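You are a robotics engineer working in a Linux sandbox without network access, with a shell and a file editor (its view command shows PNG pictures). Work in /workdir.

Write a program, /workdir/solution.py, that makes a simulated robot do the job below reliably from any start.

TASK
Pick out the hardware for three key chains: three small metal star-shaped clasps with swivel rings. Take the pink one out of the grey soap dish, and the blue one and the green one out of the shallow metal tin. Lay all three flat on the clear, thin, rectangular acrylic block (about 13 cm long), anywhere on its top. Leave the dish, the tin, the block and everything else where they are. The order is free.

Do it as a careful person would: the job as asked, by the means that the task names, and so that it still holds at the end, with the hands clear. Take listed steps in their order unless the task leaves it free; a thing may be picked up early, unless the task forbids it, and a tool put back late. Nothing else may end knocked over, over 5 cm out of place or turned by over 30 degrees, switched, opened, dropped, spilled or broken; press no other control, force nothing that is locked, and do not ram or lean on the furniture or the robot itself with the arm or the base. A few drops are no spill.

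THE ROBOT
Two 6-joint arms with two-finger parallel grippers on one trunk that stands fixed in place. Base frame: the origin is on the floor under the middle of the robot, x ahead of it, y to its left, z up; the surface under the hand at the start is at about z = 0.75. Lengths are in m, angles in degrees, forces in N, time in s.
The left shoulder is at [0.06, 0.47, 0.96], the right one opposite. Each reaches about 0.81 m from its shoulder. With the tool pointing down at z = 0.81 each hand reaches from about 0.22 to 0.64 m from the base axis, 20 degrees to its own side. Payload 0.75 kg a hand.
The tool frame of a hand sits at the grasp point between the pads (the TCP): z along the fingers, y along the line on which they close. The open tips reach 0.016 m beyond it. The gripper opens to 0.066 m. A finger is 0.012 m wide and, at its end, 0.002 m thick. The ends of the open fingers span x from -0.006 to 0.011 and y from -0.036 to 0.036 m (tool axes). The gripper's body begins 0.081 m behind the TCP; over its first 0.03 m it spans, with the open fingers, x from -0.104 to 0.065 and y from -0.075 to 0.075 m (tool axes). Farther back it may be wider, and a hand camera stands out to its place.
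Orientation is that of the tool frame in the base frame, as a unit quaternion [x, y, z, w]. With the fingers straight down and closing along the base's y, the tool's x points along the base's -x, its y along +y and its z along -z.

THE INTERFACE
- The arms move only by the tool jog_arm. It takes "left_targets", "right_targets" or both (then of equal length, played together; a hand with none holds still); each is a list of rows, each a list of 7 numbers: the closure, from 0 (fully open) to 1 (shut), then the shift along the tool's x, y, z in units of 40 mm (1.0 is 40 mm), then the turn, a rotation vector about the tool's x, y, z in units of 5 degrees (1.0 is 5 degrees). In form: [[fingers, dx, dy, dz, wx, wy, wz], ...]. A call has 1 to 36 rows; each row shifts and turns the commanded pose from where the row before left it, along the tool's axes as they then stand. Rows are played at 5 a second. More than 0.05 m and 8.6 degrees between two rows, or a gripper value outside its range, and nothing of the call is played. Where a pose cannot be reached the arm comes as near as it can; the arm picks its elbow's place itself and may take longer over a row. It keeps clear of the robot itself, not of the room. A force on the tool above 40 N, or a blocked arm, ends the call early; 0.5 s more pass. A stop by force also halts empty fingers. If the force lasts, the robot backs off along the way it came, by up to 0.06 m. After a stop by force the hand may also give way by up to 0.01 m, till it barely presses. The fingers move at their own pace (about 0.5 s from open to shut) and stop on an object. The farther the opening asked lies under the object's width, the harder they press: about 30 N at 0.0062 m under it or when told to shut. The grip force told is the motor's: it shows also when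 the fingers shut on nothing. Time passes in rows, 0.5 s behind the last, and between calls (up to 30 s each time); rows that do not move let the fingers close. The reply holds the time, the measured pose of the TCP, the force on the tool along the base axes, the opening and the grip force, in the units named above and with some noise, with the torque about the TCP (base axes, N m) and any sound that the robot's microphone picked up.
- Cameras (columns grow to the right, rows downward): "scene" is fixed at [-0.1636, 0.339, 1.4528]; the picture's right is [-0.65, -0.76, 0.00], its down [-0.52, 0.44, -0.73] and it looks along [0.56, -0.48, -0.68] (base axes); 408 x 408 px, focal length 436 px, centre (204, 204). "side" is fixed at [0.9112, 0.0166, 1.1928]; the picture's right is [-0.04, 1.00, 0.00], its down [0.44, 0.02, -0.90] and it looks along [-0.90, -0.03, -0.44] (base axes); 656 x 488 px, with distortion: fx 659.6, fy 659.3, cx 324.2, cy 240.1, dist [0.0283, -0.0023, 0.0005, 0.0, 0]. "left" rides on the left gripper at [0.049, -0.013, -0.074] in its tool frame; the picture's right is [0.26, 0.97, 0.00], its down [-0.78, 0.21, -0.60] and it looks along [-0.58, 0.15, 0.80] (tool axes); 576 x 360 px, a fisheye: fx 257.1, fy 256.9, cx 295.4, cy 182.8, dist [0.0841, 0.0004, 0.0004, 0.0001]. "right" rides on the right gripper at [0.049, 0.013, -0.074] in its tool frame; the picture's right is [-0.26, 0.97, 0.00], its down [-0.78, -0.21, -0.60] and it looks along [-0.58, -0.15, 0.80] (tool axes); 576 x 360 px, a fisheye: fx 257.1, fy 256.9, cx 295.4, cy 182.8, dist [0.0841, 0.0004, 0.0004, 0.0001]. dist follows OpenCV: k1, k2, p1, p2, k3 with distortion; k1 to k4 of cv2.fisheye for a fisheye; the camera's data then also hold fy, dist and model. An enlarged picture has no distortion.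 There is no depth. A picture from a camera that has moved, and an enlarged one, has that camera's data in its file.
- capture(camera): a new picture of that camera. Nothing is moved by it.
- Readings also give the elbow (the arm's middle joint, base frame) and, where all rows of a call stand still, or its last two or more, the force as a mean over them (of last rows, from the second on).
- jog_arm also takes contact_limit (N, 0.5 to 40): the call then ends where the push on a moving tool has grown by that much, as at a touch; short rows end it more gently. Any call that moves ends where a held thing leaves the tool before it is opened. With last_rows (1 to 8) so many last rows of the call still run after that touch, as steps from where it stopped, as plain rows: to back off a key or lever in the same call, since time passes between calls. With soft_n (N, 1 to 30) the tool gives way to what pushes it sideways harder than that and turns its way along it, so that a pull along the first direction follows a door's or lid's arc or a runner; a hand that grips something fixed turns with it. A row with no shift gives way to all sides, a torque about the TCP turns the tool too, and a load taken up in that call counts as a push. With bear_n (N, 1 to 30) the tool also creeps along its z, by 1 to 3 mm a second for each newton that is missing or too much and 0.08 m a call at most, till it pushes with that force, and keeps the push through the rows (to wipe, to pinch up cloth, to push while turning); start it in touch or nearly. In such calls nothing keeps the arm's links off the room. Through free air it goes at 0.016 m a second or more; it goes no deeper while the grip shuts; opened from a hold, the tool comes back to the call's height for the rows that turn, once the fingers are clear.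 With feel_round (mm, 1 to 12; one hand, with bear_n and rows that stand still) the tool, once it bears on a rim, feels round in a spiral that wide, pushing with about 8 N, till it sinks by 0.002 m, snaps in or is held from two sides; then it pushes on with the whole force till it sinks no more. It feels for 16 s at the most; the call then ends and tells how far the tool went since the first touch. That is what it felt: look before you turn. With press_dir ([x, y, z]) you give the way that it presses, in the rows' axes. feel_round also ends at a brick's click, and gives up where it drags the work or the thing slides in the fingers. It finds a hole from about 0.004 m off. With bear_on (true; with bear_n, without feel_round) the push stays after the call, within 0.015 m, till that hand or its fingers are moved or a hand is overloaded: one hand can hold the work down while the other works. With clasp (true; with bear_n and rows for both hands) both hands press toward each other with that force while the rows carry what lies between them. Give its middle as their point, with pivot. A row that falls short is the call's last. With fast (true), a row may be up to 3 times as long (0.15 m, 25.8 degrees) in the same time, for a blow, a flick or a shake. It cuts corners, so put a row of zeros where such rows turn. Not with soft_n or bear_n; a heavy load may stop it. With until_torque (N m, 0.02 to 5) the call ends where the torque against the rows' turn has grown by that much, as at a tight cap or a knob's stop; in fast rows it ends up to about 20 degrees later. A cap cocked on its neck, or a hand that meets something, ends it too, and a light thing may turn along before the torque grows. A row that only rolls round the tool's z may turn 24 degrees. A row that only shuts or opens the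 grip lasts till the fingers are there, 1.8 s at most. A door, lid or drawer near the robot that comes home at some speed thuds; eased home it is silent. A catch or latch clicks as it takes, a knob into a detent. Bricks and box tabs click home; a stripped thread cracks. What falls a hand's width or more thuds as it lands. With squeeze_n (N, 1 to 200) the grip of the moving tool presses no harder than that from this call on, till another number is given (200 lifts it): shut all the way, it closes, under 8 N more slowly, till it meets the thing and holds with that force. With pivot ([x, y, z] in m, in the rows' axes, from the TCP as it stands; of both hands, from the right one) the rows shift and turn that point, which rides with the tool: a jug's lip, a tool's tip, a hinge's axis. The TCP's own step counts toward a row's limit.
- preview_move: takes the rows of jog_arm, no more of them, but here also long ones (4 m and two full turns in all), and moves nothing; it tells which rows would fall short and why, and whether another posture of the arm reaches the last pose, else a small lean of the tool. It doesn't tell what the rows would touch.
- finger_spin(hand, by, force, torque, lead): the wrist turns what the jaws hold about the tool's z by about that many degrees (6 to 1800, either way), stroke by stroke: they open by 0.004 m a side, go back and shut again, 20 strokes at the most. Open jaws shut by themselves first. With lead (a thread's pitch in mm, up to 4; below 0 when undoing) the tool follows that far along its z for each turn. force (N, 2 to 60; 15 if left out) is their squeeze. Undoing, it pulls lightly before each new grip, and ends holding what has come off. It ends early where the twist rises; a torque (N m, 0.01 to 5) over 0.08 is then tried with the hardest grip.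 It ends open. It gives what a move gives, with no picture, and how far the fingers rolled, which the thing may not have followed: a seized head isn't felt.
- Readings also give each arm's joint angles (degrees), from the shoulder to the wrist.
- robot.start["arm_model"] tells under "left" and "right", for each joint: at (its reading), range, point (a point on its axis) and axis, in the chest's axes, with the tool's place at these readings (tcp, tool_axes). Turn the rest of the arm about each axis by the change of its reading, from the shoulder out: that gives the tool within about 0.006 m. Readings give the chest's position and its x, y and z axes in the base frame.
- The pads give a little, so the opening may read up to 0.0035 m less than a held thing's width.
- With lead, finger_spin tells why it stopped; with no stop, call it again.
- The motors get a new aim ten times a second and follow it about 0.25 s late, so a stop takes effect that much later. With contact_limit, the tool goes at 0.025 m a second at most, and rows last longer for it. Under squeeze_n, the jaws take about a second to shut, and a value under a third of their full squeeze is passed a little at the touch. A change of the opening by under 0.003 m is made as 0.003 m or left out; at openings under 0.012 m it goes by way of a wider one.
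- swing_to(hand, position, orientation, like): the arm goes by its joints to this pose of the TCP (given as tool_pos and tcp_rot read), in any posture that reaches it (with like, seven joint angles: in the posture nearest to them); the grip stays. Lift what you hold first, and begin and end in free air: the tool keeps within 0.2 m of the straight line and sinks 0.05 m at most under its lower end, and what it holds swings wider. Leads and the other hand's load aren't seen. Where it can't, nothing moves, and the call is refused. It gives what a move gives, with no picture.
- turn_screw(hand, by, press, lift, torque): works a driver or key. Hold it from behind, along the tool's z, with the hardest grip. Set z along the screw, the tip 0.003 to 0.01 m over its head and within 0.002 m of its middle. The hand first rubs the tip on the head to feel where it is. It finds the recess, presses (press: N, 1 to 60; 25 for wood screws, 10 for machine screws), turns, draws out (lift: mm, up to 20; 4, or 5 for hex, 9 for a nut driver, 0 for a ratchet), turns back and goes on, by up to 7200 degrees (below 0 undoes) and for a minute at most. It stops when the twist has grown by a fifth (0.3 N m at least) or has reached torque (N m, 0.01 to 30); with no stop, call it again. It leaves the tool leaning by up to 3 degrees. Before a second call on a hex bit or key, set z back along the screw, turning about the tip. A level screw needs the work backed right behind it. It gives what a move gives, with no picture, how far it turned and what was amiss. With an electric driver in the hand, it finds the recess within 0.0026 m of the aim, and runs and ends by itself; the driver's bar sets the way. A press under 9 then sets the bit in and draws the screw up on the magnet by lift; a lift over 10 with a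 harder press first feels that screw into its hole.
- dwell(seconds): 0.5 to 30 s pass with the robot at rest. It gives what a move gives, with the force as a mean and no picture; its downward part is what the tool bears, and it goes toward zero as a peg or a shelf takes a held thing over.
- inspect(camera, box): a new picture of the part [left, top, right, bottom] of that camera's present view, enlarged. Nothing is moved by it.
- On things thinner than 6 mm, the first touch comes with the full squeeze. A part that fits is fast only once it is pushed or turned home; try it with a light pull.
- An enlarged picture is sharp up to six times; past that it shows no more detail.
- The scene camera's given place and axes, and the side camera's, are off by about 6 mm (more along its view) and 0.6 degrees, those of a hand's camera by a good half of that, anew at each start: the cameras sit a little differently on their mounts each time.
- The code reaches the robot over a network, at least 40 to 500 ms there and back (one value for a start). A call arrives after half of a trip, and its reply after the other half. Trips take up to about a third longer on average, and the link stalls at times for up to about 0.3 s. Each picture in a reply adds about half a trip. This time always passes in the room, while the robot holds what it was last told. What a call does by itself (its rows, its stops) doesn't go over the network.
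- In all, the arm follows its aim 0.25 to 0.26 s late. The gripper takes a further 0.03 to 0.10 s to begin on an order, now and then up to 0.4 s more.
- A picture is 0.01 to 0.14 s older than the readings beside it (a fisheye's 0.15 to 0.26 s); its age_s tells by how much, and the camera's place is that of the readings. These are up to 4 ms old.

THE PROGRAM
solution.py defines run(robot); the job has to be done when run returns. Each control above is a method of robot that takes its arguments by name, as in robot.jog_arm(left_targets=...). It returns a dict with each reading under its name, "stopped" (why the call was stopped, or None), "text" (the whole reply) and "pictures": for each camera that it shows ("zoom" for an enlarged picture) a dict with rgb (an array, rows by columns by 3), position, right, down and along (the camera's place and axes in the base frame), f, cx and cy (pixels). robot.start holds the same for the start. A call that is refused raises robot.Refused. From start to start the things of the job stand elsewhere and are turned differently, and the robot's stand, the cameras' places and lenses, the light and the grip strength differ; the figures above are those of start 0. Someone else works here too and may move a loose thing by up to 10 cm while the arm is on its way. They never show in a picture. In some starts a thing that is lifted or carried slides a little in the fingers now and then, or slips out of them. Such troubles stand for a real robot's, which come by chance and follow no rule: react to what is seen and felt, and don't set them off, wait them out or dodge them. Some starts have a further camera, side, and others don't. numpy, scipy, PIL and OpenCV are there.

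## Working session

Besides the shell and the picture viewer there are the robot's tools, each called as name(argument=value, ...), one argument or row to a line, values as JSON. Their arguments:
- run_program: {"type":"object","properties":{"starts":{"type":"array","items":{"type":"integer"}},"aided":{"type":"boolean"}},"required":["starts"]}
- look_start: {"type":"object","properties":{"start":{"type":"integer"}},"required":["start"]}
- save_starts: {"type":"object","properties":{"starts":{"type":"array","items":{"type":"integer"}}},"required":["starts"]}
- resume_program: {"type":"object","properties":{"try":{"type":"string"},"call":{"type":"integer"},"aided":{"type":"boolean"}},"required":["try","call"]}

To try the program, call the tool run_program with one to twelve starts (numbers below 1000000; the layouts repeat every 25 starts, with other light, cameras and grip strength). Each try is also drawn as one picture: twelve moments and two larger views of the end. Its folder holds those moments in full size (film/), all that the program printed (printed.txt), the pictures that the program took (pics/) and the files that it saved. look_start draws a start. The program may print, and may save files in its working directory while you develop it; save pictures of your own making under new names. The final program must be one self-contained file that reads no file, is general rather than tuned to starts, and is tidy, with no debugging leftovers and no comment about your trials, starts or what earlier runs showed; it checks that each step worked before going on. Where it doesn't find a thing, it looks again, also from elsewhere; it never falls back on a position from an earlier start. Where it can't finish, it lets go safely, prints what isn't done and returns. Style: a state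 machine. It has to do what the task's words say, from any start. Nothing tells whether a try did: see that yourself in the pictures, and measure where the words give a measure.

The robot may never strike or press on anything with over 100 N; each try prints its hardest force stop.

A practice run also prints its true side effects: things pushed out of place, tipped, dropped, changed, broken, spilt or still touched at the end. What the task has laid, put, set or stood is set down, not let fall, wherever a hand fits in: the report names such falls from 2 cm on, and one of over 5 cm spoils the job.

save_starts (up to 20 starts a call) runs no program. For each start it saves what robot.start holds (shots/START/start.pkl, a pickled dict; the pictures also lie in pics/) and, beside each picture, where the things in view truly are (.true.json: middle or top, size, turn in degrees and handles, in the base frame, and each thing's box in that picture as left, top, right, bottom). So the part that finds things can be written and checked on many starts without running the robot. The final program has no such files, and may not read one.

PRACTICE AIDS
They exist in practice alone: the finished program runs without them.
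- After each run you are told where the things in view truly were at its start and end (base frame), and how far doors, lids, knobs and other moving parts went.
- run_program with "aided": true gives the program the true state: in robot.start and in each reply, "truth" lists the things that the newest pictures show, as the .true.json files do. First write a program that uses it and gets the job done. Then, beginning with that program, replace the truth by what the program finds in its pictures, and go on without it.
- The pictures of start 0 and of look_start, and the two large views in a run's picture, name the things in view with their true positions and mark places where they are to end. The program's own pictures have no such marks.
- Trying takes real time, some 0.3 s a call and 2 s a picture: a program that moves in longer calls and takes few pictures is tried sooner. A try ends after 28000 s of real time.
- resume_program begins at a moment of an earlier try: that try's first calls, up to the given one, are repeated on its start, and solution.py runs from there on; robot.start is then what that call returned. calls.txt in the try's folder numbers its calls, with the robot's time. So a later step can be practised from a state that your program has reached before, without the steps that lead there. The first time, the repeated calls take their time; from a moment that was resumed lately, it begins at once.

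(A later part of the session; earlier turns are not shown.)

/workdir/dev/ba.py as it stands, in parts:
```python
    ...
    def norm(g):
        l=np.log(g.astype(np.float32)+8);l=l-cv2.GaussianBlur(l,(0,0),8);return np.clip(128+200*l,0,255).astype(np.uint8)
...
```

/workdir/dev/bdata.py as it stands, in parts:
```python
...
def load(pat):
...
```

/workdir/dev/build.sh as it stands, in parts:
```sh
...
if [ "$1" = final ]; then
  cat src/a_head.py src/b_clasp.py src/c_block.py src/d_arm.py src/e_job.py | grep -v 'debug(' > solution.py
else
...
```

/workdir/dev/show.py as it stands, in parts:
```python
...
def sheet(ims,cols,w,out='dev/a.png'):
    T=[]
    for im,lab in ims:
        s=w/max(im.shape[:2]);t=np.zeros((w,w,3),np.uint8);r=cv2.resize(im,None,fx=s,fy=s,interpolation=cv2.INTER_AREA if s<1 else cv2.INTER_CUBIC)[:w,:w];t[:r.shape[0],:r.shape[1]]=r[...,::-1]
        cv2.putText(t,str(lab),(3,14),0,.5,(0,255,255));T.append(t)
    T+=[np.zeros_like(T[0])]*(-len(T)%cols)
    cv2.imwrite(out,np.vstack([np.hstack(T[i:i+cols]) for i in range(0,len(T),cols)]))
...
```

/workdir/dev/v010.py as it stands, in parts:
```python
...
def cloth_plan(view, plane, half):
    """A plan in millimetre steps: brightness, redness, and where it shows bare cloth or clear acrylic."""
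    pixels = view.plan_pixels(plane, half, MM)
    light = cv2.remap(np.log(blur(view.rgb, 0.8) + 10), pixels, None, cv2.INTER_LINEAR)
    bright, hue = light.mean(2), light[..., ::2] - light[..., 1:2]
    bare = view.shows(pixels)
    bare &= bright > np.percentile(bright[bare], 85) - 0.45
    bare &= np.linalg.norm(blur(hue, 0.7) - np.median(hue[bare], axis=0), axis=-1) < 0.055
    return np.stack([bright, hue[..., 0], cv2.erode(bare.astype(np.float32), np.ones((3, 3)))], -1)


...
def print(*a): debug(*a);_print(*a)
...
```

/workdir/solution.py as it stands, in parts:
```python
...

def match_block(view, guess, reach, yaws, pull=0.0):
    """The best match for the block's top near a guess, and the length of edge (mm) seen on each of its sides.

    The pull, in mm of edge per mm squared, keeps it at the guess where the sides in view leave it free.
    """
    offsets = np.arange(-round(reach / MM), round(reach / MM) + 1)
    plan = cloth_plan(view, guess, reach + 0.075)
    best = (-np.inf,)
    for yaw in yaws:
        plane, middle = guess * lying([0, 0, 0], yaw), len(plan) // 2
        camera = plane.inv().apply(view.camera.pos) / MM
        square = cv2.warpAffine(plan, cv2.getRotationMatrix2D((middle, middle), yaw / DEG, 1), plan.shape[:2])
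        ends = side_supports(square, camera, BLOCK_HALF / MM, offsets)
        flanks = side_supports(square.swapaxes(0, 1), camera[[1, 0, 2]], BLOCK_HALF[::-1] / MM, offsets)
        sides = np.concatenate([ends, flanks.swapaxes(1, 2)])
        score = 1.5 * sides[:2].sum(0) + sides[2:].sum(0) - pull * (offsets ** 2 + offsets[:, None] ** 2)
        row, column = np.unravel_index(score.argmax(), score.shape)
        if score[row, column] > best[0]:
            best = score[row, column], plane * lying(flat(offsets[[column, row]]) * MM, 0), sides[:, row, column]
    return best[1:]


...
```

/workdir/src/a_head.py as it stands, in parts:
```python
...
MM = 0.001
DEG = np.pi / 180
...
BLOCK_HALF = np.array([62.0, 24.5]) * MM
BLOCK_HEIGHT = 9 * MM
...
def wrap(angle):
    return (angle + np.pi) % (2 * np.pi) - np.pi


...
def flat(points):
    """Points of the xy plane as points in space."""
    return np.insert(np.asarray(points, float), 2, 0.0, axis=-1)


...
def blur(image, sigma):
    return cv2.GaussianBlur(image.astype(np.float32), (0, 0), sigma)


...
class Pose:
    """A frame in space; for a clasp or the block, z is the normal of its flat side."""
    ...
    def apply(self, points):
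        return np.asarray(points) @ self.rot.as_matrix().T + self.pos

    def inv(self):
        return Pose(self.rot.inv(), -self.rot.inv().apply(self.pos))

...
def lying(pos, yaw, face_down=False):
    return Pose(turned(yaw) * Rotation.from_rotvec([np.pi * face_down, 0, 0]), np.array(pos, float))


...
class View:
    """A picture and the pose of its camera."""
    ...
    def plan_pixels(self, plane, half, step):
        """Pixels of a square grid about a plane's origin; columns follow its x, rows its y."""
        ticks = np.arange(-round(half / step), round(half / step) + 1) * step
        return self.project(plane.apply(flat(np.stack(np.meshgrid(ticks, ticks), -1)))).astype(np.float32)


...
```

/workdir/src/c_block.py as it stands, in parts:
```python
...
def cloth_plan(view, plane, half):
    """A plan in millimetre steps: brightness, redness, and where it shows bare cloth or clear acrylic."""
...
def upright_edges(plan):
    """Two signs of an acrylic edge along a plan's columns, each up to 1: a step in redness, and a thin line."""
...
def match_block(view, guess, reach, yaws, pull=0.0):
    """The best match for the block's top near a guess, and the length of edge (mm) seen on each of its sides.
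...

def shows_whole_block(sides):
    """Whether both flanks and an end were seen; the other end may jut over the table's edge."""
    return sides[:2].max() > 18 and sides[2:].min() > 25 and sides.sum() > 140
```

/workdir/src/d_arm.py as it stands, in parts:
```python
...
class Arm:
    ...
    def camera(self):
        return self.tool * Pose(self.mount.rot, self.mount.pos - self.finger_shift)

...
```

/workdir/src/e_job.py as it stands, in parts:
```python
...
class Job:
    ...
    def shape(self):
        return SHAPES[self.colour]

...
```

View /workdir/dev/b.png

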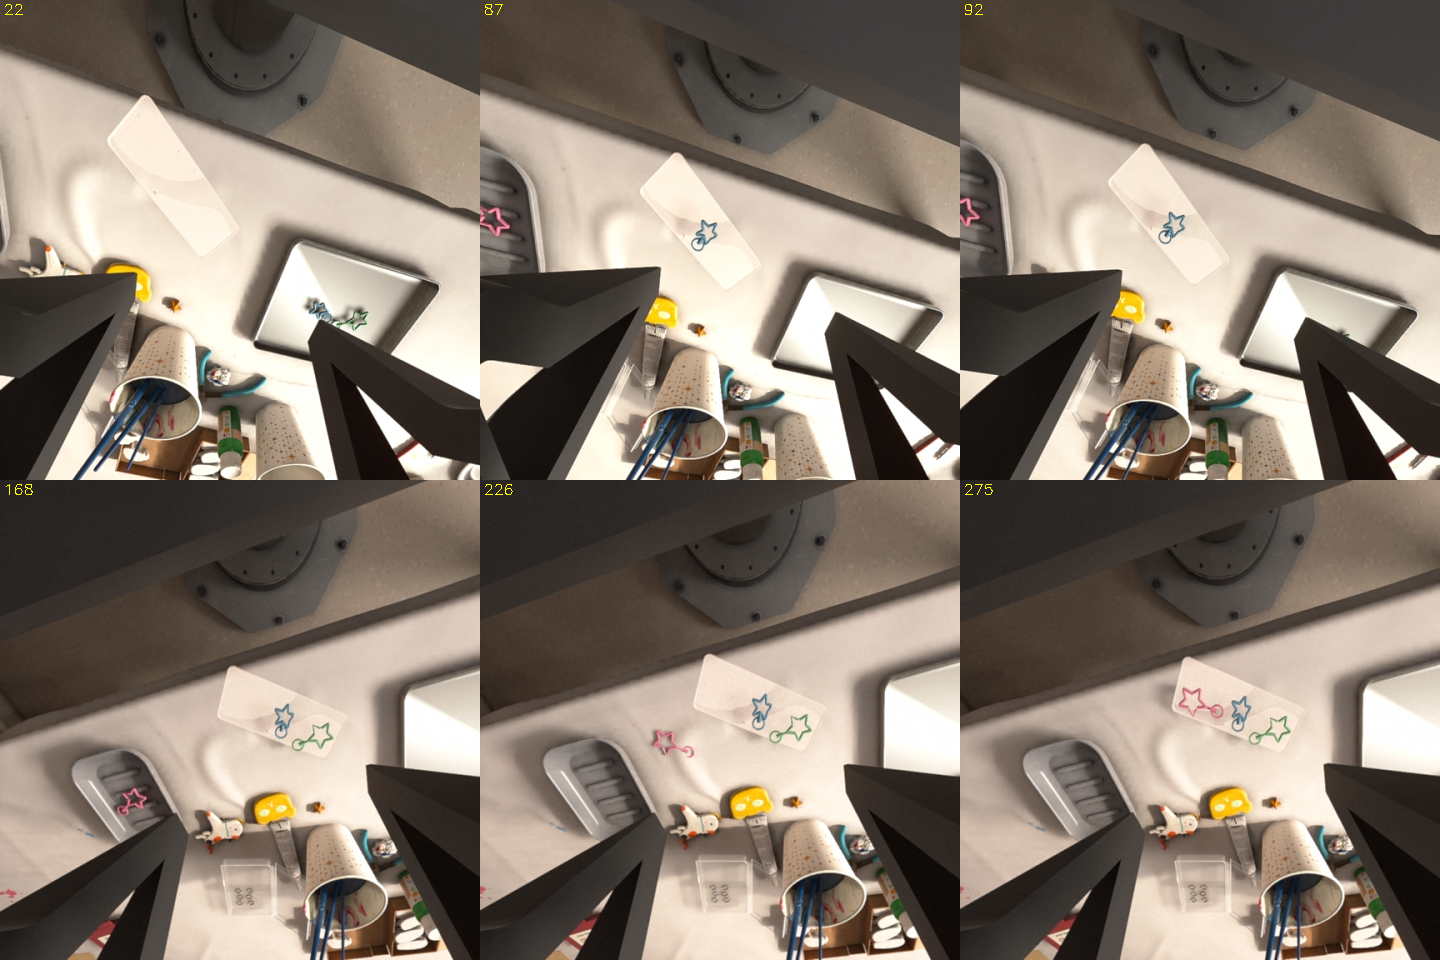

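```bash
cd /workdir; ls runs/011_start4 | head -20; python3 - <<'E'
import pickle
L=pickle.load(open('runs/011_start4/log.pkl','rb'))
print([ (t.get('name'),) for t in L[0][2]['truth']][:40])
print([t for t in L[0][2]['truth'] if 'block' in t['name'] or 'acryl' in t['name']])
E
grep -v ' held\| place' runs/011_start4/debug.txt | head -12; cat dev/summ.py
```

```text
calls.txt
debug.txt
film
film.png
log.pkl
pics
printed.txt
solution.py
[('star key clasp',), ('acrylic block',), ('star key clasp',), ('star key clasp',), ('thick paintbrush',), ('medium paintbrush',), ('thin paintbrush',), ('clay cat charm',), ('pink clasp gate',), ('yellow swivel ring',), ('green clasp gate',), ('bear key charm',), ('soap dish',), ('paper rinse cup',), ('green swivel ring',), ('acrylic block',)]
[{'name': 'acrylic block', 'top': [0.296, -0.032, 0.759], 'size': [0.116, 0.045], 'yaw': 54.0}, {'name': 'acrylic block', 'centre': [0.296, -0.032, 0.754], 'size': [0.124, 0.049, 0.009], 'yaw': 54.0, 'tilt': 0, 'foot_top_z': [0.75, 0.759]}]
[4] fingers left [1.  2.5 6. ] 0.82 0
[6] fingers right [-0.2 -1.7 -3.5] 0.82 0
[8] pick blue [358.9 128.8] 58  [0.38 0.76 0.57] -> 0
[22]   wide [296.5 -32.4 759. ] 54 [ 59.  38. 130.  86.]
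[24]   wide [291.6 -28.8 759. ] 54 [ 53.  40. 114. 111.]
[45] grip blue skew [ 3.5 -1.5  0.3] yaw -106 miss [-0.9  3.4 -0.2] True
[61]   hover [  1.  64. 157.  -2.] [ 1.9 -7.6] 0 []
[65]   hover [ 34.  17. 122.  27.] [3.7 3.5] 1 []
[71]   hover [-4. 57. 93. 43.] [-3.2 -2.6] -2 []
[87]   wide [294.8 -31.1 759. ] 54 [ 66.  29. 130.  90.]
[88]   laid blue 0.98 [-0.6  5.6] edge 7.4 clear 100.0
[90] pick green [367.7 190.6] -61  [0.33 0.51 0.53 0.48] -> 0
import pickle,sys,glob,re,numpy as np
for d in sorted(sum((glob.glob(a) for a in sys.argv[1:]),[])):
    L=pickle.load(open(d+'/log.pkl','rb'))
    first={};last={};zmax=0;fmax=0
    for n,kw,r in L:
        for t in r.get('truth') or []:
            if t['name']=='star key clasp': zmax=max(zmax,t['centre'][2])
            elif t['name'] in('small baking tin','soap dish','acrylic block') and 'centre' in t:
                first.setdefault(t['name'],t);last[t['name']]=t
        if n=='jog_arm':
            h='left' if 'left_targets' in kw else 'right';fmax=max(fmax,np.linalg.norm(r[h+'_wrist_force']))
    D=open(d+'/debug.txt').read()
    sh=' '.join(f"{k.split()[-1]} {np.linalg.norm(np.subtract(first[k]['centre'],last[k]['centre']))*1000:.0f}/{last[k]['yaw']-first[k]['yaw']:.0f}" for k in sorted(first))
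    held=re.findall(r'grip (\w+) skew.*\n.*held (\S+) (\S+) \[ *(\S+) .*\] (\S+)\n',D)
    laid=re.findall(r'laid (\w+) .* edge (\S+) clear (\S+)',D)[-3:]
    print(d[5:],len(L),'zmax',zmax,'F',round(fmax),sh,'|',' '.join(f"{c[0]}:{float(w)*1000:.1f},{x},{a}" for c,w,l,x,a in held),'|',' '.join(f"{c[0]}:{e}/{cl[:4]}" for c,e,cl in laid))
    for l in D.splitlines():
        if 'clasp:' in l or 'Not on' in l: print('     ',l[:150])
```

```bash
cd /workdir; mkdir -p dev/blk; cat > dev/replay2.py <<'E'
# replays a logged run with its own code and records every block match with the truth
import pickle,sys,os,io,contextlib,types
import numpy as np
run=os.path.abspath(sys.argv[1]);outp=os.path.abspath('dev/blk/'+os.path.basename(run)+'.pkl')
L=[e for e in pickle.load(open(run+'/log.pkl','rb')) if e[0]!='note']
os.makedirs('/tmp/rp',exist_ok=True);os.chdir('/tmp/rp')
m=types.ModuleType('sol');sys.modules['sol']=m;ns=m.__dict__;exec(open(run+'/solution.py').read(),ns)
class Fake:
    class Refused(Exception): pass
    def __init__(s): s.i=0;s.start=L[0][2]
    def __getattr__(s,name):
        def call(**kw):
            s.i+=1;assert L[s.i][0]==name,(s.i,name);return L[s.i][2]
        return call
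F=Fake();out=[];P=lambda p:(p.rot.as_quat(),p.pos)
ns['Spy'].save=lambda s:None
_mb=ns['match_block']
def truth():
    for i in range(F.i,-1,-1):
        for t in L[i][2].get('truth') or []:
            if t['name']=='acrylic block' and 'centre' in t: return t['centre'][0],t['centre'][1],np.radians(t['yaw'])
def mb(view,guess,reach,yaws,pull=0.):
    r=_mb(view,guess,reach,yaws,pull)
    out.append(dict(run=os.path.basename(run),index=F.i,picture=view.picture,camera=P(view.camera),clear=view.clear.astype(np.uint8),guess=P(guess),reach=reach,yaws=yaws,pull=pull,pose=P(r[0]),sides=r[1],true=truth()));return r
ns['match_block']=mb
try:
    with contextlib.redirect_stdout(io.StringIO()): ns['run'](F)
except Exception as e: print('stopped',repr(e))
print(run,F.i,len(L),len(out));pickle.dump(out,open(outp,'wb'))
E
time (ls -d runs/011* runs/012* runs/013* runs/015* | OMP_NUM_THREADS=1 timeout 570 xargs -P2 -n1 python3 dev/replay2.py)
```

```text
/workdir/runs/011_start0 218 219 18
/workdir/runs/011_start10 223 224 17
/workdir/runs/011_start3 240 241 16
/workdir/runs/011_start4 277 278 21
/workdir/runs/011_start5 216 217 16
/workdir/runs/011_start7 230 231 18
/workdir/runs/012_start27 290 291 17
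/workdir/runs/012_start5 252 253 16
/workdir/runs/012_start6 260 261 18
/workdir/runs/012_start9 248 249 15
/workdir/runs/013_start1 650 651 36
/workdir/runs/013_start30 1078 1079 37
/workdir/runs/013_start8 800 801 43
/workdir/runs/015_start2 640 641 40
/workdir/runs/015_start26 588 589 43
/workdir/runs/015_start33 807 808 47
/workdir/runs/015_start35 778 779 55
real	9m19.251s
user	17m51.200s
sys	0m5.517s
```

```bash
cd /workdir; cat > dev/bd2.py <<'E'
import pickle,sys,glob
sys.path.insert(0,'dev');from show import sheet
exec(open('src/a_head.py').read()+open('src/b_clasp.py').read())
np.set_printoptions(precision=0,suppress=True,linewidth=200)
PP=lambda p:Pose(Rotation.from_quat(p[0]),p[1])
def load2(pat='*'):
    D=[]
    for f in sorted(glob.glob('dev/blk/'+pat+'.pkl')):
        for d in pickle.load(open(f,'rb')):
            v=View(d['picture'],PP(d['camera']));v.clear=d['clear'].astype(np.float32)
            d.update(view=v,guess=PP(d['guess']),pose=PP(d['pose']),name=f"{d['run']} {d['index']}",kind='hover' if d['pull'] else 'wide' if d['reach']>.05 else 'close')
            D.append(d)
    return D
E
python3 - <<'E'
exec(open('dev/bd2.py').read()+open('src/c_block.py').read())
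D=load2()
for kind in 'wide','close','hover':
    K=[d for d in D if d['kind']==kind];print(kind,len(K))
    for d in sorted(K,key=lambda d:d['sides'].sum())[:7]: print('  ',d['name'],d['sides'],(d['pose'].pos[:2]-d['true'][:2])*1000,round(wrap(2*(d['pose'].yaw-d['true'][2]))/2/DEG))
ims=[]
for nm in('011_start4 168','011_start4 92','015_start33 668','013_start8 798'):
    d=[d for d in D if d['name']==nm][0]
    plan=cloth_plan(d['view'],d['pose'],.08)
    g=lambda a,s:cv2.cvtColor(np.clip(128+a*s,0,255).astype(np.uint8),cv2.COLOR_GRAY2RGB)
    rgb=cv2.remap(d['view'].rgb,d['view'].plan_pixels(d['pose'],.08,.0005),None,cv2.INTER_LINEAR)
    step,line=upright_edges(plan.swapaxes(0,1))
    ims+=[(rgb,nm),(g((plan[...,1]-np.median(plan[...,1]))*plan[...,2]-1+plan[...,2],4000),'red'),(g(step.T,128),'step'),(g(line.T,128),'line')]
sheet(ims,4,330)
E
```

```text
wide 216
   015_start33 763 [ 0. 38. 75. 47.] [-0.  4.] 2
   015_start33 668 [17. 28. 53. 64.] [ 6. -1.] -2
   015_start33 708 [ 0. 42. 77. 48.] [-1.  3.] 1
   011_start4 170 [57.  2. 83. 32.] [7. 0.] 3
   015_start33 736 [ 0. 43. 87. 44.] [-0.  5.] 1
   011_start4 168 [37. 30. 92. 25.] [ 4. -4.] 0
   011_start4 275 [29. 37. 63. 58.] [ 2. -8.] -1
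close 205
   015_start33 709 [ 0. 41. 84. 65.] [-0.  3.] 0
   015_start33 737 [  0.  43. 102.  59.] [-0.  5.] 1
   011_start4 171 [32. 49. 77. 57.] [ 4. -4.] 0
   015_start33 764 [  0.  40. 109.  67.] [1. 4.] 2
   011_start4 276 [21. 51. 76. 79.] [ 2. -8.] -1
   015_start2 639 [  0.  43.  84. 105.] [ 1. -8.] -2
   015_start33 669 [19. 42. 97. 81.] [7. 1.] -1
hover 52
   013_start8 783 [ 0. 35. 52.  4.] [ 1. -2.] -1
   013_start1 424 [37.  4. 53. 27.] [ 1. -0.] 0
   012_start27 271 [ 0. 48. 39. 39.] [ 4. -7.] 1
   011_start4 135 [49. -0. 29. 49.] [-0.  5.] 1
   013_start8 558 [ 0. 36. 34. 61.] [-1.  6.] 3
   011_start5 198 [-27.  58.  46.  73.] [ 1. -5.] 0
   011_start3 120 [-3. 68. 44. 65.] [-3. -2.] 1
```

View /workdir/dev/a.png

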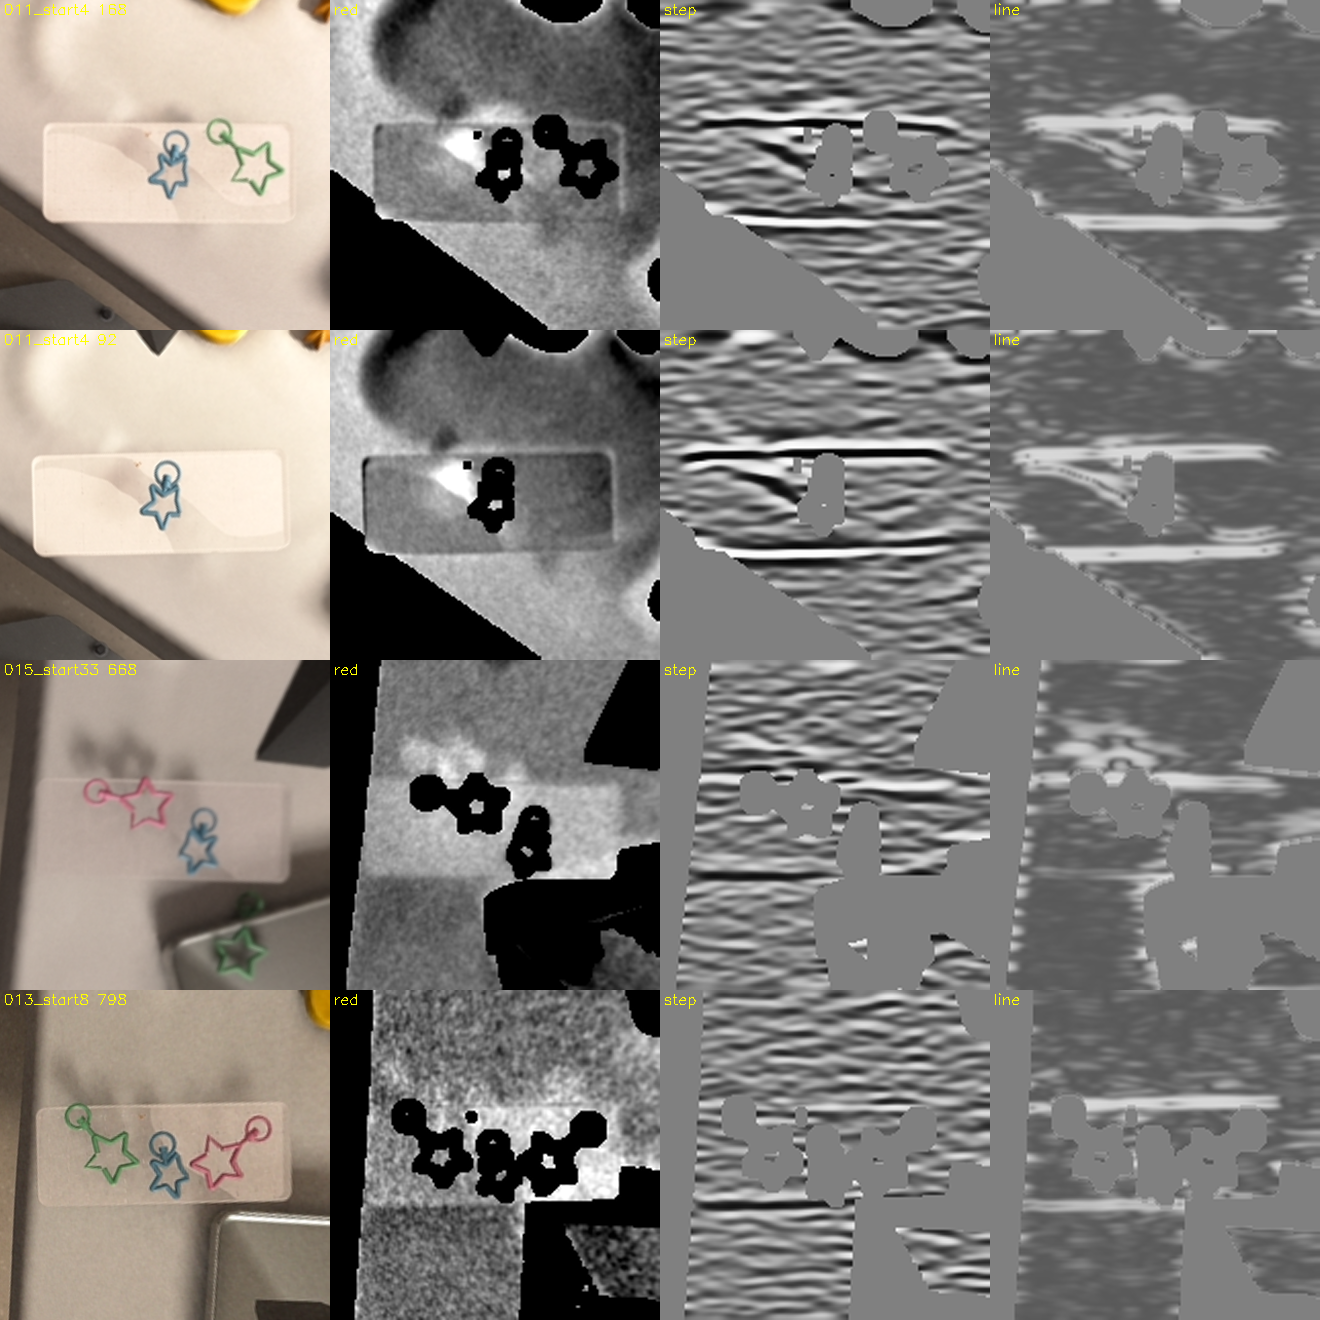

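```bash
cd /workdir; cat > dev/tb3.py <<'E'
import sys
exec(open('dev/bd2.py').read()+open('src/c_block.py').read())
cv2.setNumThreads(1)
variant=sys.argv[1]
def upright_edges(plan):
    bright, red, bare = np.moveaxis(plan, 2, 0).copy()
    inner = cv2.erode(bare, np.ones((1, 5)))
    def smooth(image, sigma):
        weight, total = (cv2.GaussianBlur(part, (0, 0), sigma, sigmaY=4) for part in (bare, image * bare))
        return total / (weight + 1e-6)
    def against_noise(signal, floor):
        return inner * signal / np.hypot(signal, max(4 * np.median(np.abs(signal[inner > 0.5])), floor))
    step = against_noise(np.gradient(smooth(red, 1.2) - smooth(red, 3.5), axis=1), 3e-4)
    rise = against_noise(np.gradient(smooth(bright, 1.2) - smooth(bright, 3.5), axis=1), 1e-3)
    line = against_noise(smooth(bright, 0.7) - smooth(bright, 1.6), 1e-3) ** 2
    return step, rise, cv2.GaussianBlur(line, (3, 1), 1) - 0.3 * inner
def side_supports(plan, camera, half, offsets):
    length, middle = 2 * round(half[1] - 3) + 1, len(plan) // 2
    step, rise, line = (cv2.blur(sign, (1, length))[offsets + middle] * length for sign in upright_edges(plan))
    supports = []
    for side in (-1, 1):
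        top = offsets + side * half[0]
        foot = top + side * np.maximum(side * (camera[0] - top), 0) * BLOCK_HEIGHT / (camera[2] * MM + BLOCK_HEIGHT)
        top, foot = (np.round(edge).astype(int) + middle for edge in (top, foot))
        s=-side*step[:,foot];r=-side*rise[:,foot];l=(line[:, top] + line[:, foot]) / 2
        supports.append({'old':s+l,'abs':abs(s)+l,'max':np.maximum(s,r)+l,'half':np.maximum(s,(r-s)/2)+l,'sum':(s+r)*.7+l,'half0':np.maximum(s,-.5*s)+l}[variant])
    return np.array(supports)
_cp=cloth_plan;BLANK=[None]
def cloth_plan(view,plane,half):
    p=_cp(view,plane,half)
    if BLANK[0] is not None:
        t=np.arange(len(p))-len(p)//2;g=BLANK[0].inv().apply(plane.apply(flat(np.stack(np.meshgrid(t,t),-1))*MM))
        p[...,2]*=~np.all(np.abs(g[...,:2])<BLOCK_HALF+.006,-1)
    return p
D=load2();T=[];F=[];H=[]
for k,d in enumerate(D):
    weak=d['sides'].sum()<230
    if d['kind']=='wide' and (weak or k%5==0):
        b,s=match_block(d['view'],d['pose'],.03,np.arange(-9,10,3)*DEG)
        T.append((s.sum(),s,d['name'],(b.pos[:2]-d['pose'].pos[:2])*1000))
    if d['kind']=='wide' and k%13==0:
        BLANK[0]=d['pose'];b,s=match_block(d['view'],d['guess'],.12,np.arange(-90,90,3)*DEG);BLANK[0]=None
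        F.append((s.sum(),s,d['name'],(b.pos[:2]-d['pose'].pos[:2])*1000))
    if d['kind']=='hover':
        b,s=match_block(d['view'],d['guess'],d['reach'],d['yaws'],d['pull'])
        H.append((s.sum(),s,d['name'],(b.pos[:2]-d['pose'].pos[:2])*1000))
print('==',variant,len(T),len(F),'moved',[(t[2],t[3]) for t in T+H if np.linalg.norm(t[3])>3])
for t in sorted(T,key=lambda t:t[0])[:4]: print(' T',round(t[0]),*t[1:])
print(' min flank',sorted(round(t[1][2:].min()) for t in T)[:5],'min end',sorted(round(t[1][:2].max()) for t in T)[:5],'hover',sorted(round(t[0]) for t in H)[:5])
for t in sorted(F,key=lambda t:-t[0])[:3]: print(' F',round(t[0]),*t[1:])
E
time (echo old abs max half | tr ' ' '\n' | OMP_NUM_THREADS=1 xargs -P2 -n1 python3 dev/tb3.py)
```

```text
== old 64 17 moved []
 T 160 [17. 27. 55. 60.] 015_start33 668 [0. 0.]
 T 162 [ 0. 38. 74. 50.] 015_start33 763 [0. 0.]
 T 169 [54.  1. 83. 32.] 011_start4 170 [0. 0.]
 T 169 [ 0. 42. 77. 50.] 015_start33 708 [0. 0.]
 min flank [29, 32, 46, 47, 50] min end [19, 22, 23, 25, 27] hover [91, 121, 127, 127, 131]
 F 205 [ 41.   3. 162.  -1.] 011_start4 24 [ 59. 107.]
 F 183 [ 47.  11. 126.  -0.] 011_start0 22 [ 58. 142.]
 F 180 [ 41.  -1. 146.  -5.] 011_start4 170 [ 45. 108.]
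== abs 64 17 moved [('011_start4 168', array([-3.,  5.])), ('011_start4 170', array([-4.,  1.])), ('011_start4 226', array([ 4., -2.])), ('011_start4 275', array([-2.,  4.])), ('012_start6 168', array([-0., -3.])), ('013_start30 1022', array([-0.,  3.])), ('013_start8 115', array([-6.,  1.])), ('013_start8 324', array([-6.,  1.])), ('013_start8 412', array([-6.,  4.])), ('013_start8 520', array([-5.,  0.])), ('013_start8 576', array([-6.,  1.])), ('013_start8 596', array([ 8., -0.])), ('013_start8 636', array([-5.,  1.])), ('013_start8 702', array([4., 1.])), ('013_start8 742', array([ 3., -1.])), ('015_start33 177', array([ 5., -1.])), ('015_start33 388', array([ 5., -0.])), ('015_start33 442', array([ 7., -0.])), ('015_start33 668', array([3., 2.])), ('015_start33 708', array([ 6., -0.])), ('015_start33 763', array([ 6., -0.])), ('015_start33 805', array([ 5., -1.])), ('011_start4 61', array([-2.,  3.])), ('011_start4 65', array([-2., -2.])), ('011_start4 135', array([ 3., -2.])), ('011_start5 198', array([ 0., -6.])), ('012_start6 72', array([-2., -3.])), ('012_start6 130', array([1., 4.])), ('012_start6 133', array([1., 3.])), ('013_start8 558', array([ 8., -0.])), ('015_start26 204', array([0., 4.]))]
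 T 162 [30. 11. 78. 43.] 015_start33 668 [3. 2.]
 T 170 [31. 17. 74. 48.] 015_start33 763 [ 6. -0.]
 T 173 [30. 16. 80. 47.] 015_start33 708 [ 6. -0.]
 T 177 [ 0. 41. 89. 47.] 015_start33 736 [0. 0.]
 min flank [43, 46, 47, 47, 48] min end [24, 24, 27, 29, 30] hover [91, 127, 134, 135, 180]
 F 205 [ 41.   3. 162.  -1.] 011_start4 24 [ 59. 107.]
 F 205 [  0.   3. 150.  52.] 015_start35 528 [-29. 120.]
 F 201 [ 41.   2. 153.   5.] 011_start4 170 [ 45. 109.]
== half 64 17 moved [('011_start4 168', array([-3.,  3.])), ('011_start4 170', array([-4.,  1.])), ('011_start4 226', array([ 4., -2.])), ('011_start4 275', array([-2.,  4.])), ('012_start6 168', array([-0., -3.])), ('013_start8 24', array([-6.,  1.])), ('013_start8 115', array([-6.,  1.])), ('013_start8 324', array([-6.,  1.])), ('013_start8 412', array([-6.,  3.])), ('013_start8 520', array([-5.,  0.])), ('013_start8 576', array([-6.,  3.])), ('013_start8 636', array([-5.,  1.])), ('013_start8 702', array([-4.,  1.])), ('013_start8 742', array([-5., -1.])), ('015_start33 177', array([ 5., -1.])), ('015_start33 388', array([ 5., -0.])), ('015_start33 442', array([ 7., -0.])), ('015_start33 668', array([-7.,  3.])), ('015_start33 708', array([ 6., -0.])), ('015_start33 736', array([ 6., -0.])), ('015_start33 763', array([ 6., -0.])), ('015_start33 805', array([ 5., -1.])), ('011_start4 65', array([-2., -2.])), ('011_start4 135', array([ 3., -2.])), ('012_start5 130', array([1., 4.])), ('012_start6 72', array([-2., -3.])), ('012_start6 130', array([1., 4.])), ('012_start6 133', array([1., 3.])), ('013_start8 558', array([ 8., -0.]))]
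 T 181 [47. 13. 74. 48.] 015_start33 763 [ 6. -0.]
 T 182 [ 0. 47. 80. 55.] 015_start33 668 [-7.  3.]
 T 187 [46. 14. 80. 47.] 015_start33 708 [ 6. -0.]
 T 187 [51. 10. 85. 42.] 015_start33 736 [ 6. -0.]
 min flank [42, 46, 47, 48, 52] min end [31, 37, 39, 39, 40] hover [91, 126, 127, 156, 180]
 F 221 [  0.   3. 161.  56.] 015_start35 528 [-29. 120.]
 F 219 [  0.   0. 164.  54.] 015_start35 694 [-32. 112.]
 F 215 [ 29.  20. 171.  -6.] 015_start33 805 [ -32. -113.]
== max 64 17 moved [('011_start4 168', array([-3.,  3.])), ('011_start4 170', array([-4.,  1.])), ('011_start4 226', array([ 4., -2.])), ('011_start4 275', array([-1.,  5.])), ('013_start8 24', array([-5.,  1.])), ('013_start8 115', array([-6.,  3.])), ('013_start8 324', array([-6.,  2.])), ('013_start8 412', array([-6.,  3.])), ('013_start8 520', array([-5.,  2.])), ('013_start8 576', array([-6.,  2.])), ('013_start8 636', array([-5.,  1.])), ('013_start8 663', array([-6., -1.])), ('013_start8 702', array([-4.,  1.])), ('013_start8 742', array([-5.,  0.])), ('015_start33 177', array([ 5., -1.])), ('015_start33 442', array([ 8., -0.])), ('015_start33 668', array([3., 2.])), ('015_start33 708', array([ 7., -0.])), ('015_start33 736', array([ 6., -2.])), ('015_start33 763', array([ 7., -0.])), ('011_start0 124', array([-0.,  3.])), ('011_start4 65', array([-4., -1.])), ('011_start4 71', array([-2.,  3.])), ('011_start4 135', array([ 3., -2.])), ('012_start5 130', array([1., 4.])), ('012_start6 72', array([-1., -3.])), ('012_start6 130', array([1., 4.])), ('012_start6 133', array([1., 3.])), ('013_start8 558', array([ 3., -4.]))]
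 T 236 [ 69.  10. 113.  43.] 015_start33 736 [ 6. -2.]
 T 238 [  0.  65. 100.  73.] 015_start33 805 [-3.  0.]
 T 240 [ 67.   8. 118.  47.] 015_start33 763 [ 7. -0.]
 T 241 [ 69.   7. 122.  43.] 015_start33 668 [3. 2.]
 min flank [43, 43, 47, 47, 52] min end [39, 46, 47, 47, 47] hover [109, 130, 159, 177, 182]
 F 268 [  2.   1. 177.  89.] 015_start26 390 [-27. 118.]
 F 265 [ 29.  28. 194.  14.] 015_start33 805 [ -31. -113.]
 F 246 [  0.   0. 182.  63.] 015_start35 694 [-32. 112.]
real	1m26.506s
user	2m44.765s
sys	0m5.034s
```

```bash
cd /workdir; python3 - <<'E'
s=open('src/c_block.py').read()
old=s[s.index('def side_supports'):s.index('def shows_whole_block')]
new='''def side_supports(plan, camera, half, offsets):
    """The length of edge seen on the two sides that lie across a plan's x axis, for each place of the block.

    It is given twice: for a block that looks redder than the cloth, and for one that looks paler, as in glare.
    """
    length, middle = 2 * round(half[1] - 3) + 1, len(plan) // 2
    step, line = (cv2.blur(sign, (1, length))[offsets + middle] * length for sign in upright_edges(plan))
    supports = []
    for side in (-1, 1):
        top = offsets + side * half[0]
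        foot = top + side * np.maximum(side * (camera[0] - top), 0) * BLOCK_HEIGHT / (camera[2] * MM + BLOCK_HEIGHT)
        top, foot = (np.round(edge).astype(int) + middle for edge in (top, foot))
        supports.append([(line[:, top] + line[:, foot]) / 2 - redder * side * step[:, foot] for redder in (1, -1)])
    return np.array(supports)


def match_block(view, guess, reach, yaws, pull=0.0):
    """The best match for the block's top near a guess, and the length of edge (mm) seen on each of its sides.

    The pull, in mm of edge per mm squared, keeps it at the guess where the sides in view leave it free.
    """
    offsets = np.arange(-round(reach / MM), round(reach / MM) + 1)
    plan = cloth_plan(view, guess, reach + 0.075)
    best = (-np.inf,)
    for yaw in yaws:
        plane, middle = guess * lying([0, 0, 0], yaw), len(plan) // 2
        camera = plane.inv().apply(view.camera.pos) / MM
        square = cv2.warpAffine(plan, cv2.getRotationMatrix2D((middle, middle), yaw / DEG, 1), plan.shape[:2])
        ends = side_supports(square, camera, BLOCK_HALF / MM, offsets)
        flanks = side_supports(square.swapaxes(0, 1), camera[[1, 0, 2]], BLOCK_HALF[::-1] / MM, offsets).swapaxes(2, 3)
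        score = (1.5 * ends.sum(0) + W1 * flanks.max(0) + W2 * flanks.min(0)      # one long edge alone proves little
                 - pull * (offsets ** 2 + offsets[:, None] ** 2))
        hue, row, column = np.unravel_index(score.argmax(), score.shape)
        if score.max() > best[0]:
            best = (score.max(), plane * lying(flat(offsets[[column, row]]) * MM, 0),
                    np.r_[ends[:, hue, row, column], flanks[:, hue, row, column]])
    return best[1:]


'''
open('/tmp/c_new.py','w').write(s.replace(old,new))
t=open('dev/tb3.py').read()
a=t.index('def upright_edges');b=t.index('_cp=cloth_plan')
t=t[:a]+"W1,W2=map(float,variant.split(','))\n"+t[b:]
open('dev/tb4.py','w').write(t.replace("src/c_block.py","/tmp/c_new.py"))
E
time (echo 1,1 0.7,1.3 | tr ' ' '\n' | OMP_NUM_THREADS=1 xargs -P2 -n1 python3 dev/tb4.py)
```

```text
== 1,1 64 17 moved [('011_start4 168', array([-4.,  2.])), ('011_start4 170', array([-4.,  1.])), ('011_start4 226', array([6., 1.])), ('011_start4 275', array([-6., -1.])), ('011_start4 65', array([-7.,  1.])), ('011_start4 135', array([ 2., -3.]))]
 T 160 [17. 27. 55. 60.] 015_start33 668 [0. 0.]
 T 162 [ 0. 38. 74. 50.] 015_start33 763 [0. 0.]
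 T 169 [ 0. 42. 77. 50.] 015_start33 708 [0. 0.]
 T 177 [ 0. 41. 89. 47.] 015_start33 736 [0. 0.]
 min flank [46, 47, 50, 50, 52] min end [19, 22, 23, 25, 27] hover [91, 121, 127, 131, 150]
 F 205 [ 41.   3. 162.  -1.] 011_start4 24 [ 59. 107.]
 F 201 [  1.  -1. 154.  47.] 015_start35 528 [-29. 117.]
 F 188 [  0.  -3. 148.  43.] 015_start35 694 [-32. 110.]
== 0.7,1.3 64 17 moved [('011_start4 168', array([-4.,  2.])), ('011_start4 170', array([-4.,  1.])), ('011_start4 226', array([6., 1.])), ('011_start4 275', array([-6., -1.])), ('013_start8 412', array([0., 4.])), ('011_start4 65', array([-7.,  1.])), ('011_start4 135', array([ 2., -3.]))]
 T 160 [17. 27. 55. 60.] 015_start33 668 [0. 0.]
 T 162 [ 0. 38. 74. 50.] 015_start33 763 [0. 0.]
 T 169 [ 0. 42. 77. 50.] 015_start33 708 [0. 0.]
 T 177 [ 0. 41. 89. 47.] 015_start33 736 [0. 0.]
 min flank [47, 50, 50, 52, 52] min end [19, 23, 25, 25, 27] hover [91, 122, 127, 131, 150]
 F 205 [ 41.   3. 162.  -1.] 011_start4 24 [ 59. 107.]
 F 201 [  1.  -1. 154.  47.] 015_start35 528 [-29. 117.]
 F 188 [  0.  -3. 148.  43.] 015_start35 694 [-32. 110.]
real	0m32.519s
user	1m0.557s
sys	0m2.917s
```

```bash
cd /workdir; sed -i "s/for t in sorted(F,key=lambda t:-t\[0\])\[:3\]: print(' F',round(t\[0\]),\*t\[1:\])/sc=lambda s:1.5*s[:2].sum()+W1*s[2:].max()+W2*s[2:].min()\nprint(' Tscore',sorted(round(sc(t[1])) for t in T)[:12])\nfor t in sorted(F,key=lambda t:-sc(t[1]))[:6]: print(' F',round(sc(t[1])),*t[1:])/; s/k%13==0/k%5==1/" dev/tb4.py; time (echo 0.5,1.5 1,2 | tr ' ' '\n' | OMP_NUM_THREADS=1 xargs -P2 -n1 python3 dev/tb4.py)
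```

```text
== 0.5,1.5 64 46 moved [('011_start4 168', array([-4.,  2.])), ('011_start4 170', array([-4.,  1.])), ('011_start4 226', array([6., 1.])), ('011_start4 275', array([-6., -1.])), ('013_start8 412', array([0., 4.])), ('011_start4 61', array([-3., -0.])), ('011_start4 65', array([-3.,  0.])), ('011_start4 135', array([ 2., -3.]))]
 T 160 [17. 27. 55. 60.] 015_start33 668 [0. 0.]
 T 162 [ 0. 38. 74. 50.] 015_start33 763 [0. 0.]
 T 169 [ 0. 42. 77. 50.] 015_start33 708 [0. 0.]
 T 177 [ 0. 41. 89. 47.] 015_start33 736 [0. 0.]
 min flank [47, 50, 50, 52, 52] min end [19, 23, 25, 25, 27] hover [79, 117, 127, 131, 150]
 Tscore [170, 177, 177, 179, 206, 208, 211, 215, 215, 216, 216, 218]
 F 228 [  0.  -1. 129. 110.] 013_start1 461 [-28. 124.]
 F 207 [  2.  -3. 134.  95.] 015_start2 562 [-18. 114.]
 F 195 [ -6.   0. 103. 102.] 013_start1 648 [-27. 109.]
 F 185 [ -4.   2. 126.  84.] 015_start2 400 [-15. 118.]
 F 174 [  1.  -4. 109.  83.] 015_start2 638 [-18. 117.]
 F 147 [-5. 66. 91.  6.] 011_start4 22 [ 43. 149.]
== 1,2 64 46 moved [('011_start4 168', array([-4.,  2.])), ('011_start4 170', array([-4.,  1.])), ('011_start4 226', array([6., 1.])), ('011_start4 275', array([-6., -1.])), ('013_start8 412', array([0., 4.])), ('011_start4 65', array([-3.,  0.])), ('011_start4 135', array([ 2., -3.]))]
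 T 160 [17. 27. 55. 60.] 015_start33 668 [0. 0.]
 T 162 [ 0. 38. 74. 50.] 015_start33 763 [0. 0.]
 T 169 [ 0. 42. 77. 50.] 015_start33 708 [0. 0.]
 T 177 [ 0. 41. 89. 47.] 015_start33 736 [0. 0.]
 min flank [47, 50, 50, 52, 52] min end [19, 23, 25, 27, 28] hover [91, 122, 127, 131, 150]
 Tscore [232, 237, 241, 245, 293, 295, 297, 298, 301, 302, 303, 306]
 F 347 [  0.  -1. 129. 110.] 013_start1 461 [-28. 124.]
 F 322 [  2.  -3. 134.  95.] 015_start2 562 [-18. 114.]
 F 309 [ -1.  -2. 166.  74.] 013_start1 648 [-26. 120.]
 F 290 [ -4.   2. 126.  84.] 015_start2 400 [-15. 118.]
 F 269 [  1.  -4. 109.  83.] 015_start2 638 [-18. 117.]
 F 247 [ -1.  -6. 155.  52.] 015_start35 200 [-30. 122.]
real	1m8.405s
user	2m11.825s
sys	0m2.830s
```

```bash
cd /workdir; python3 - <<'E'
s=open('/tmp/c_new.py').read()
s=s.replace("""    bare &= bright > np.percentile(bright[bare], 85) - 0.45
""","""    bare &= bright > np.percentile(bright[bare], 85) - 0.45
    bare &= cv2.erode(cv2.dilate(bare.astype(np.uint8), np.ones((7, 7))), np.ones((EE, EE))) > 0
""")
open('/tmp/c_new.py','w').write(s)
E
sed -i "s/W1,W2=map(float,variant.split(','))/W1,W2,EE=map(float,variant.split(','));EE=int(EE)/" dev/tb4.py;  time (echo 1,1,13 1,1,17 | tr ' ' '\n' | OMP_NUM_THREADS=1 xargs -P2 -n1 python3 dev/tb4.py)
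```

```text
== 1,1,13 64 46 moved [('011_start4 168', array([-4.,  2.])), ('011_start4 170', array([-4.,  1.])), ('011_start4 226', array([6., 1.])), ('011_start4 275', array([-6., -1.])), ('013_start8 412', array([0., 4.])), ('011_start4 135', array([ 3., -3.])), ('015_start2 302', array([-6., -1.]))]
 T 140 [ 0. 34. 71. 35.] 015_start33 708 [0. 2.]
 T 151 [ 0. 36. 59. 56.] 015_start33 668 [-2.  0.]
 T 157 [ 0. 37. 72. 48.] 015_start33 763 [0. 0.]
 T 167 [ 0. 37. 87. 43.] 015_start33 736 [0. 0.]
 min flank [35, 43, 46, 48, 48] min end [15, 21, 23, 25, 26] hover [72, 102, 107, 111, 137]
 Tscore [158, 169, 176, 186, 200, 202, 202, 208, 209, 213, 216, 218]
 F 185 [ 42.  -1. 130.  -5.] 011_start4 22 [ 54. 109.]
 F 180 [ 48.  -0. 101.   7.] 015_start33 130 [45. 59.]
 F 164 [ 35.   1. 107.   3.] 015_start2 638 [66. 78.]
 F 156 [39.  5. 82.  6.] 013_start1 102 [ 42. 106.]
 F 153 [31.  4. 99.  2.] 013_start1 648 [59. 97.]
 F 153 [34.  1. 96.  4.] 015_start2 562 [67. 79.]
== 1,1,17 64 46 moved [('011_start4 168', array([-4.,  2.])), ('011_start4 170', array([-4.,  1.])), ('011_start4 226', array([ 1., -5.])), ('011_start4 275', array([-6., -1.])), ('013_start8 412', array([0., 4.])), ('011_start4 65', array([-4., -1.])), ('011_start4 135', array([ 2., -3.])), ('011_start5 126', array([1., 3.])), ('012_start6 72', array([-1., -6.])), ('015_start2 302', array([-6., -1.]))]
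 T 118 [ 0. 31. 52. 36.] 015_start33 708 [-0. -1.]
 T 146 [ 0. 34. 71. 41.] 015_start33 763 [0. 0.]
 T 148 [ 0. 24. 80. 44.] 015_start33 668 [0. 2.]
 T 155 [ 0. 34. 86. 34.] 015_start33 736 [0. 0.]
 min flank [34, 36, 41, 44, 44] min end [12, 20, 20, 21, 23] hover [60, 86, 105, 106, 113]
 Tscore [134, 160, 163, 172, 185, 191, 195, 200, 202, 202, 208, 210]
 F 160 [ 36.  -1. 105.   2.] 015_start2 638 [63. 78.]
 F 157 [ 33.   0.   2. 105.] 013_start30 927 [ 28. 116.]
 F 155 [  0.  20.  -1. 126.] 015_start33 130 [44. 72.]
 F 145 [ 27.   2. 114. -14.] 013_start1 102 [ 41. 107.]
 F 144 [32. -0. 95.  1.] 015_start2 562 [63. 79.]
 F 140 [36.  0. 87. -1.] 015_start2 400 [66. 79.]
real	1m10.911s
user	2m15.327s
sys	0m3.146s
```

```bash
cd /workdir; time (echo 0.6,1.6,13 0.6,1.6,11 | tr ' ' '\n' | OMP_NUM_THREADS=1 xargs -P2 -n1 python3 dev/tb4.py)
```

```text
== 0.6,1.6,13 64 46 moved [('011_start4 168', array([-4.,  2.])), ('011_start4 170', array([-4.,  1.])), ('011_start4 226', array([ 1., -5.])), ('011_start4 275', array([-6., -1.])), ('013_start8 412', array([0., 4.])), ('013_start8 576', array([-8.,  4.])), ('015_start2 422', array([ 1., -3.])), ('011_start4 65', array([-4., -1.])), ('011_start4 135', array([ 2., -3.])), ('013_start8 558', array([ 3., -2.])), ('015_start2 302', array([-6., -1.]))]
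 T 135 [ 0. 37. 55. 43.] 015_start33 708 [-0. -1.]
 T 151 [ 0. 36. 59. 56.] 015_start33 668 [-2.  0.]
 T 157 [ 0. 37. 72. 48.] 015_start33 763 [0. 0.]
 T 167 [ 0. 37. 87. 43.] 015_start33 736 [0. 0.]
 min flank [43, 43, 48, 48, 48] min end [15, 21, 23, 25, 25] hover [69, 103, 107, 111, 138]
 Tscore [157, 175, 177, 179, 210, 210, 213, 215, 215, 223, 223, 224]
 F 146 [ 49. -15.  46.  42.] 015_start33 662 [-30. -95.]
 F 143 [ 48.  -0. 101.   7.] 015_start33 130 [45. 59.]
 F 139 [36.  1. 50. 34.] 015_start33 805 [-29. -95.]
 F 132 [63. -2. 51.  6.] 011_start4 22 [ 41. -28.]
 F 127 [39.  5. 82.  6.] 013_start1 102 [ 42. 106.]
 F 125 [ 3. 41. 77.  8.] 015_start33 32 [ 5. 96.]
== 0.6,1.6,11 64 46 moved [('011_start4 168', array([-4.,  2.])), ('011_start4 170', array([-4.,  1.])), ('011_start4 226', array([ 1., -5.])), ('011_start4 275', array([-6., -1.])), ('013_start8 412', array([0., 4.])), ('015_start2 422', array([ 1., -3.])), ('011_start4 65', array([-3.,  0.])), ('011_start4 135', array([ 2., -3.])), ('015_start2 302', array([-6., -1.]))]
 T 144 [ 0. 40. 57. 47.] 015_start33 708 [-0. -1.]
 T 151 [ 0. 36. 58. 58.] 015_start33 668 [-2.  0.]
 T 161 [ 0. 37. 73. 51.] 015_start33 763 [0. 0.]
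 T 175 [ 0. 39. 88. 48.] 015_start33 736 [0. 0.]
 min flank [47, 48, 49, 49, 51] min end [16, 22, 24, 26, 27] hover [73, 110, 114, 115, 143]
 Tscore [169, 181, 181, 188, 214, 217, 218, 219, 221, 225, 228, 230]
 F 159 [ 50.  -0. 127.   5.] 015_start33 130 [45. 59.]
 F 151 [28. 13. 48. 38.] 015_start33 805 [ -30. -112.]
 F 148 [ 49. -15.  56.  40.] 015_start33 662 [-30. -95.]
 F 141 [ 42.   4. 136.  -6.] 011_start4 22 [ 55. 109.]
 F 137 [ 0.  2. 57. 70.] 013_start8 235 [-31. 115.]
 F 137 [-1. 50. 88.  7.] 015_start33 32 [ 5. 97.]
real	1m11.795s
user	2m19.084s
sys	0m3.006s
```

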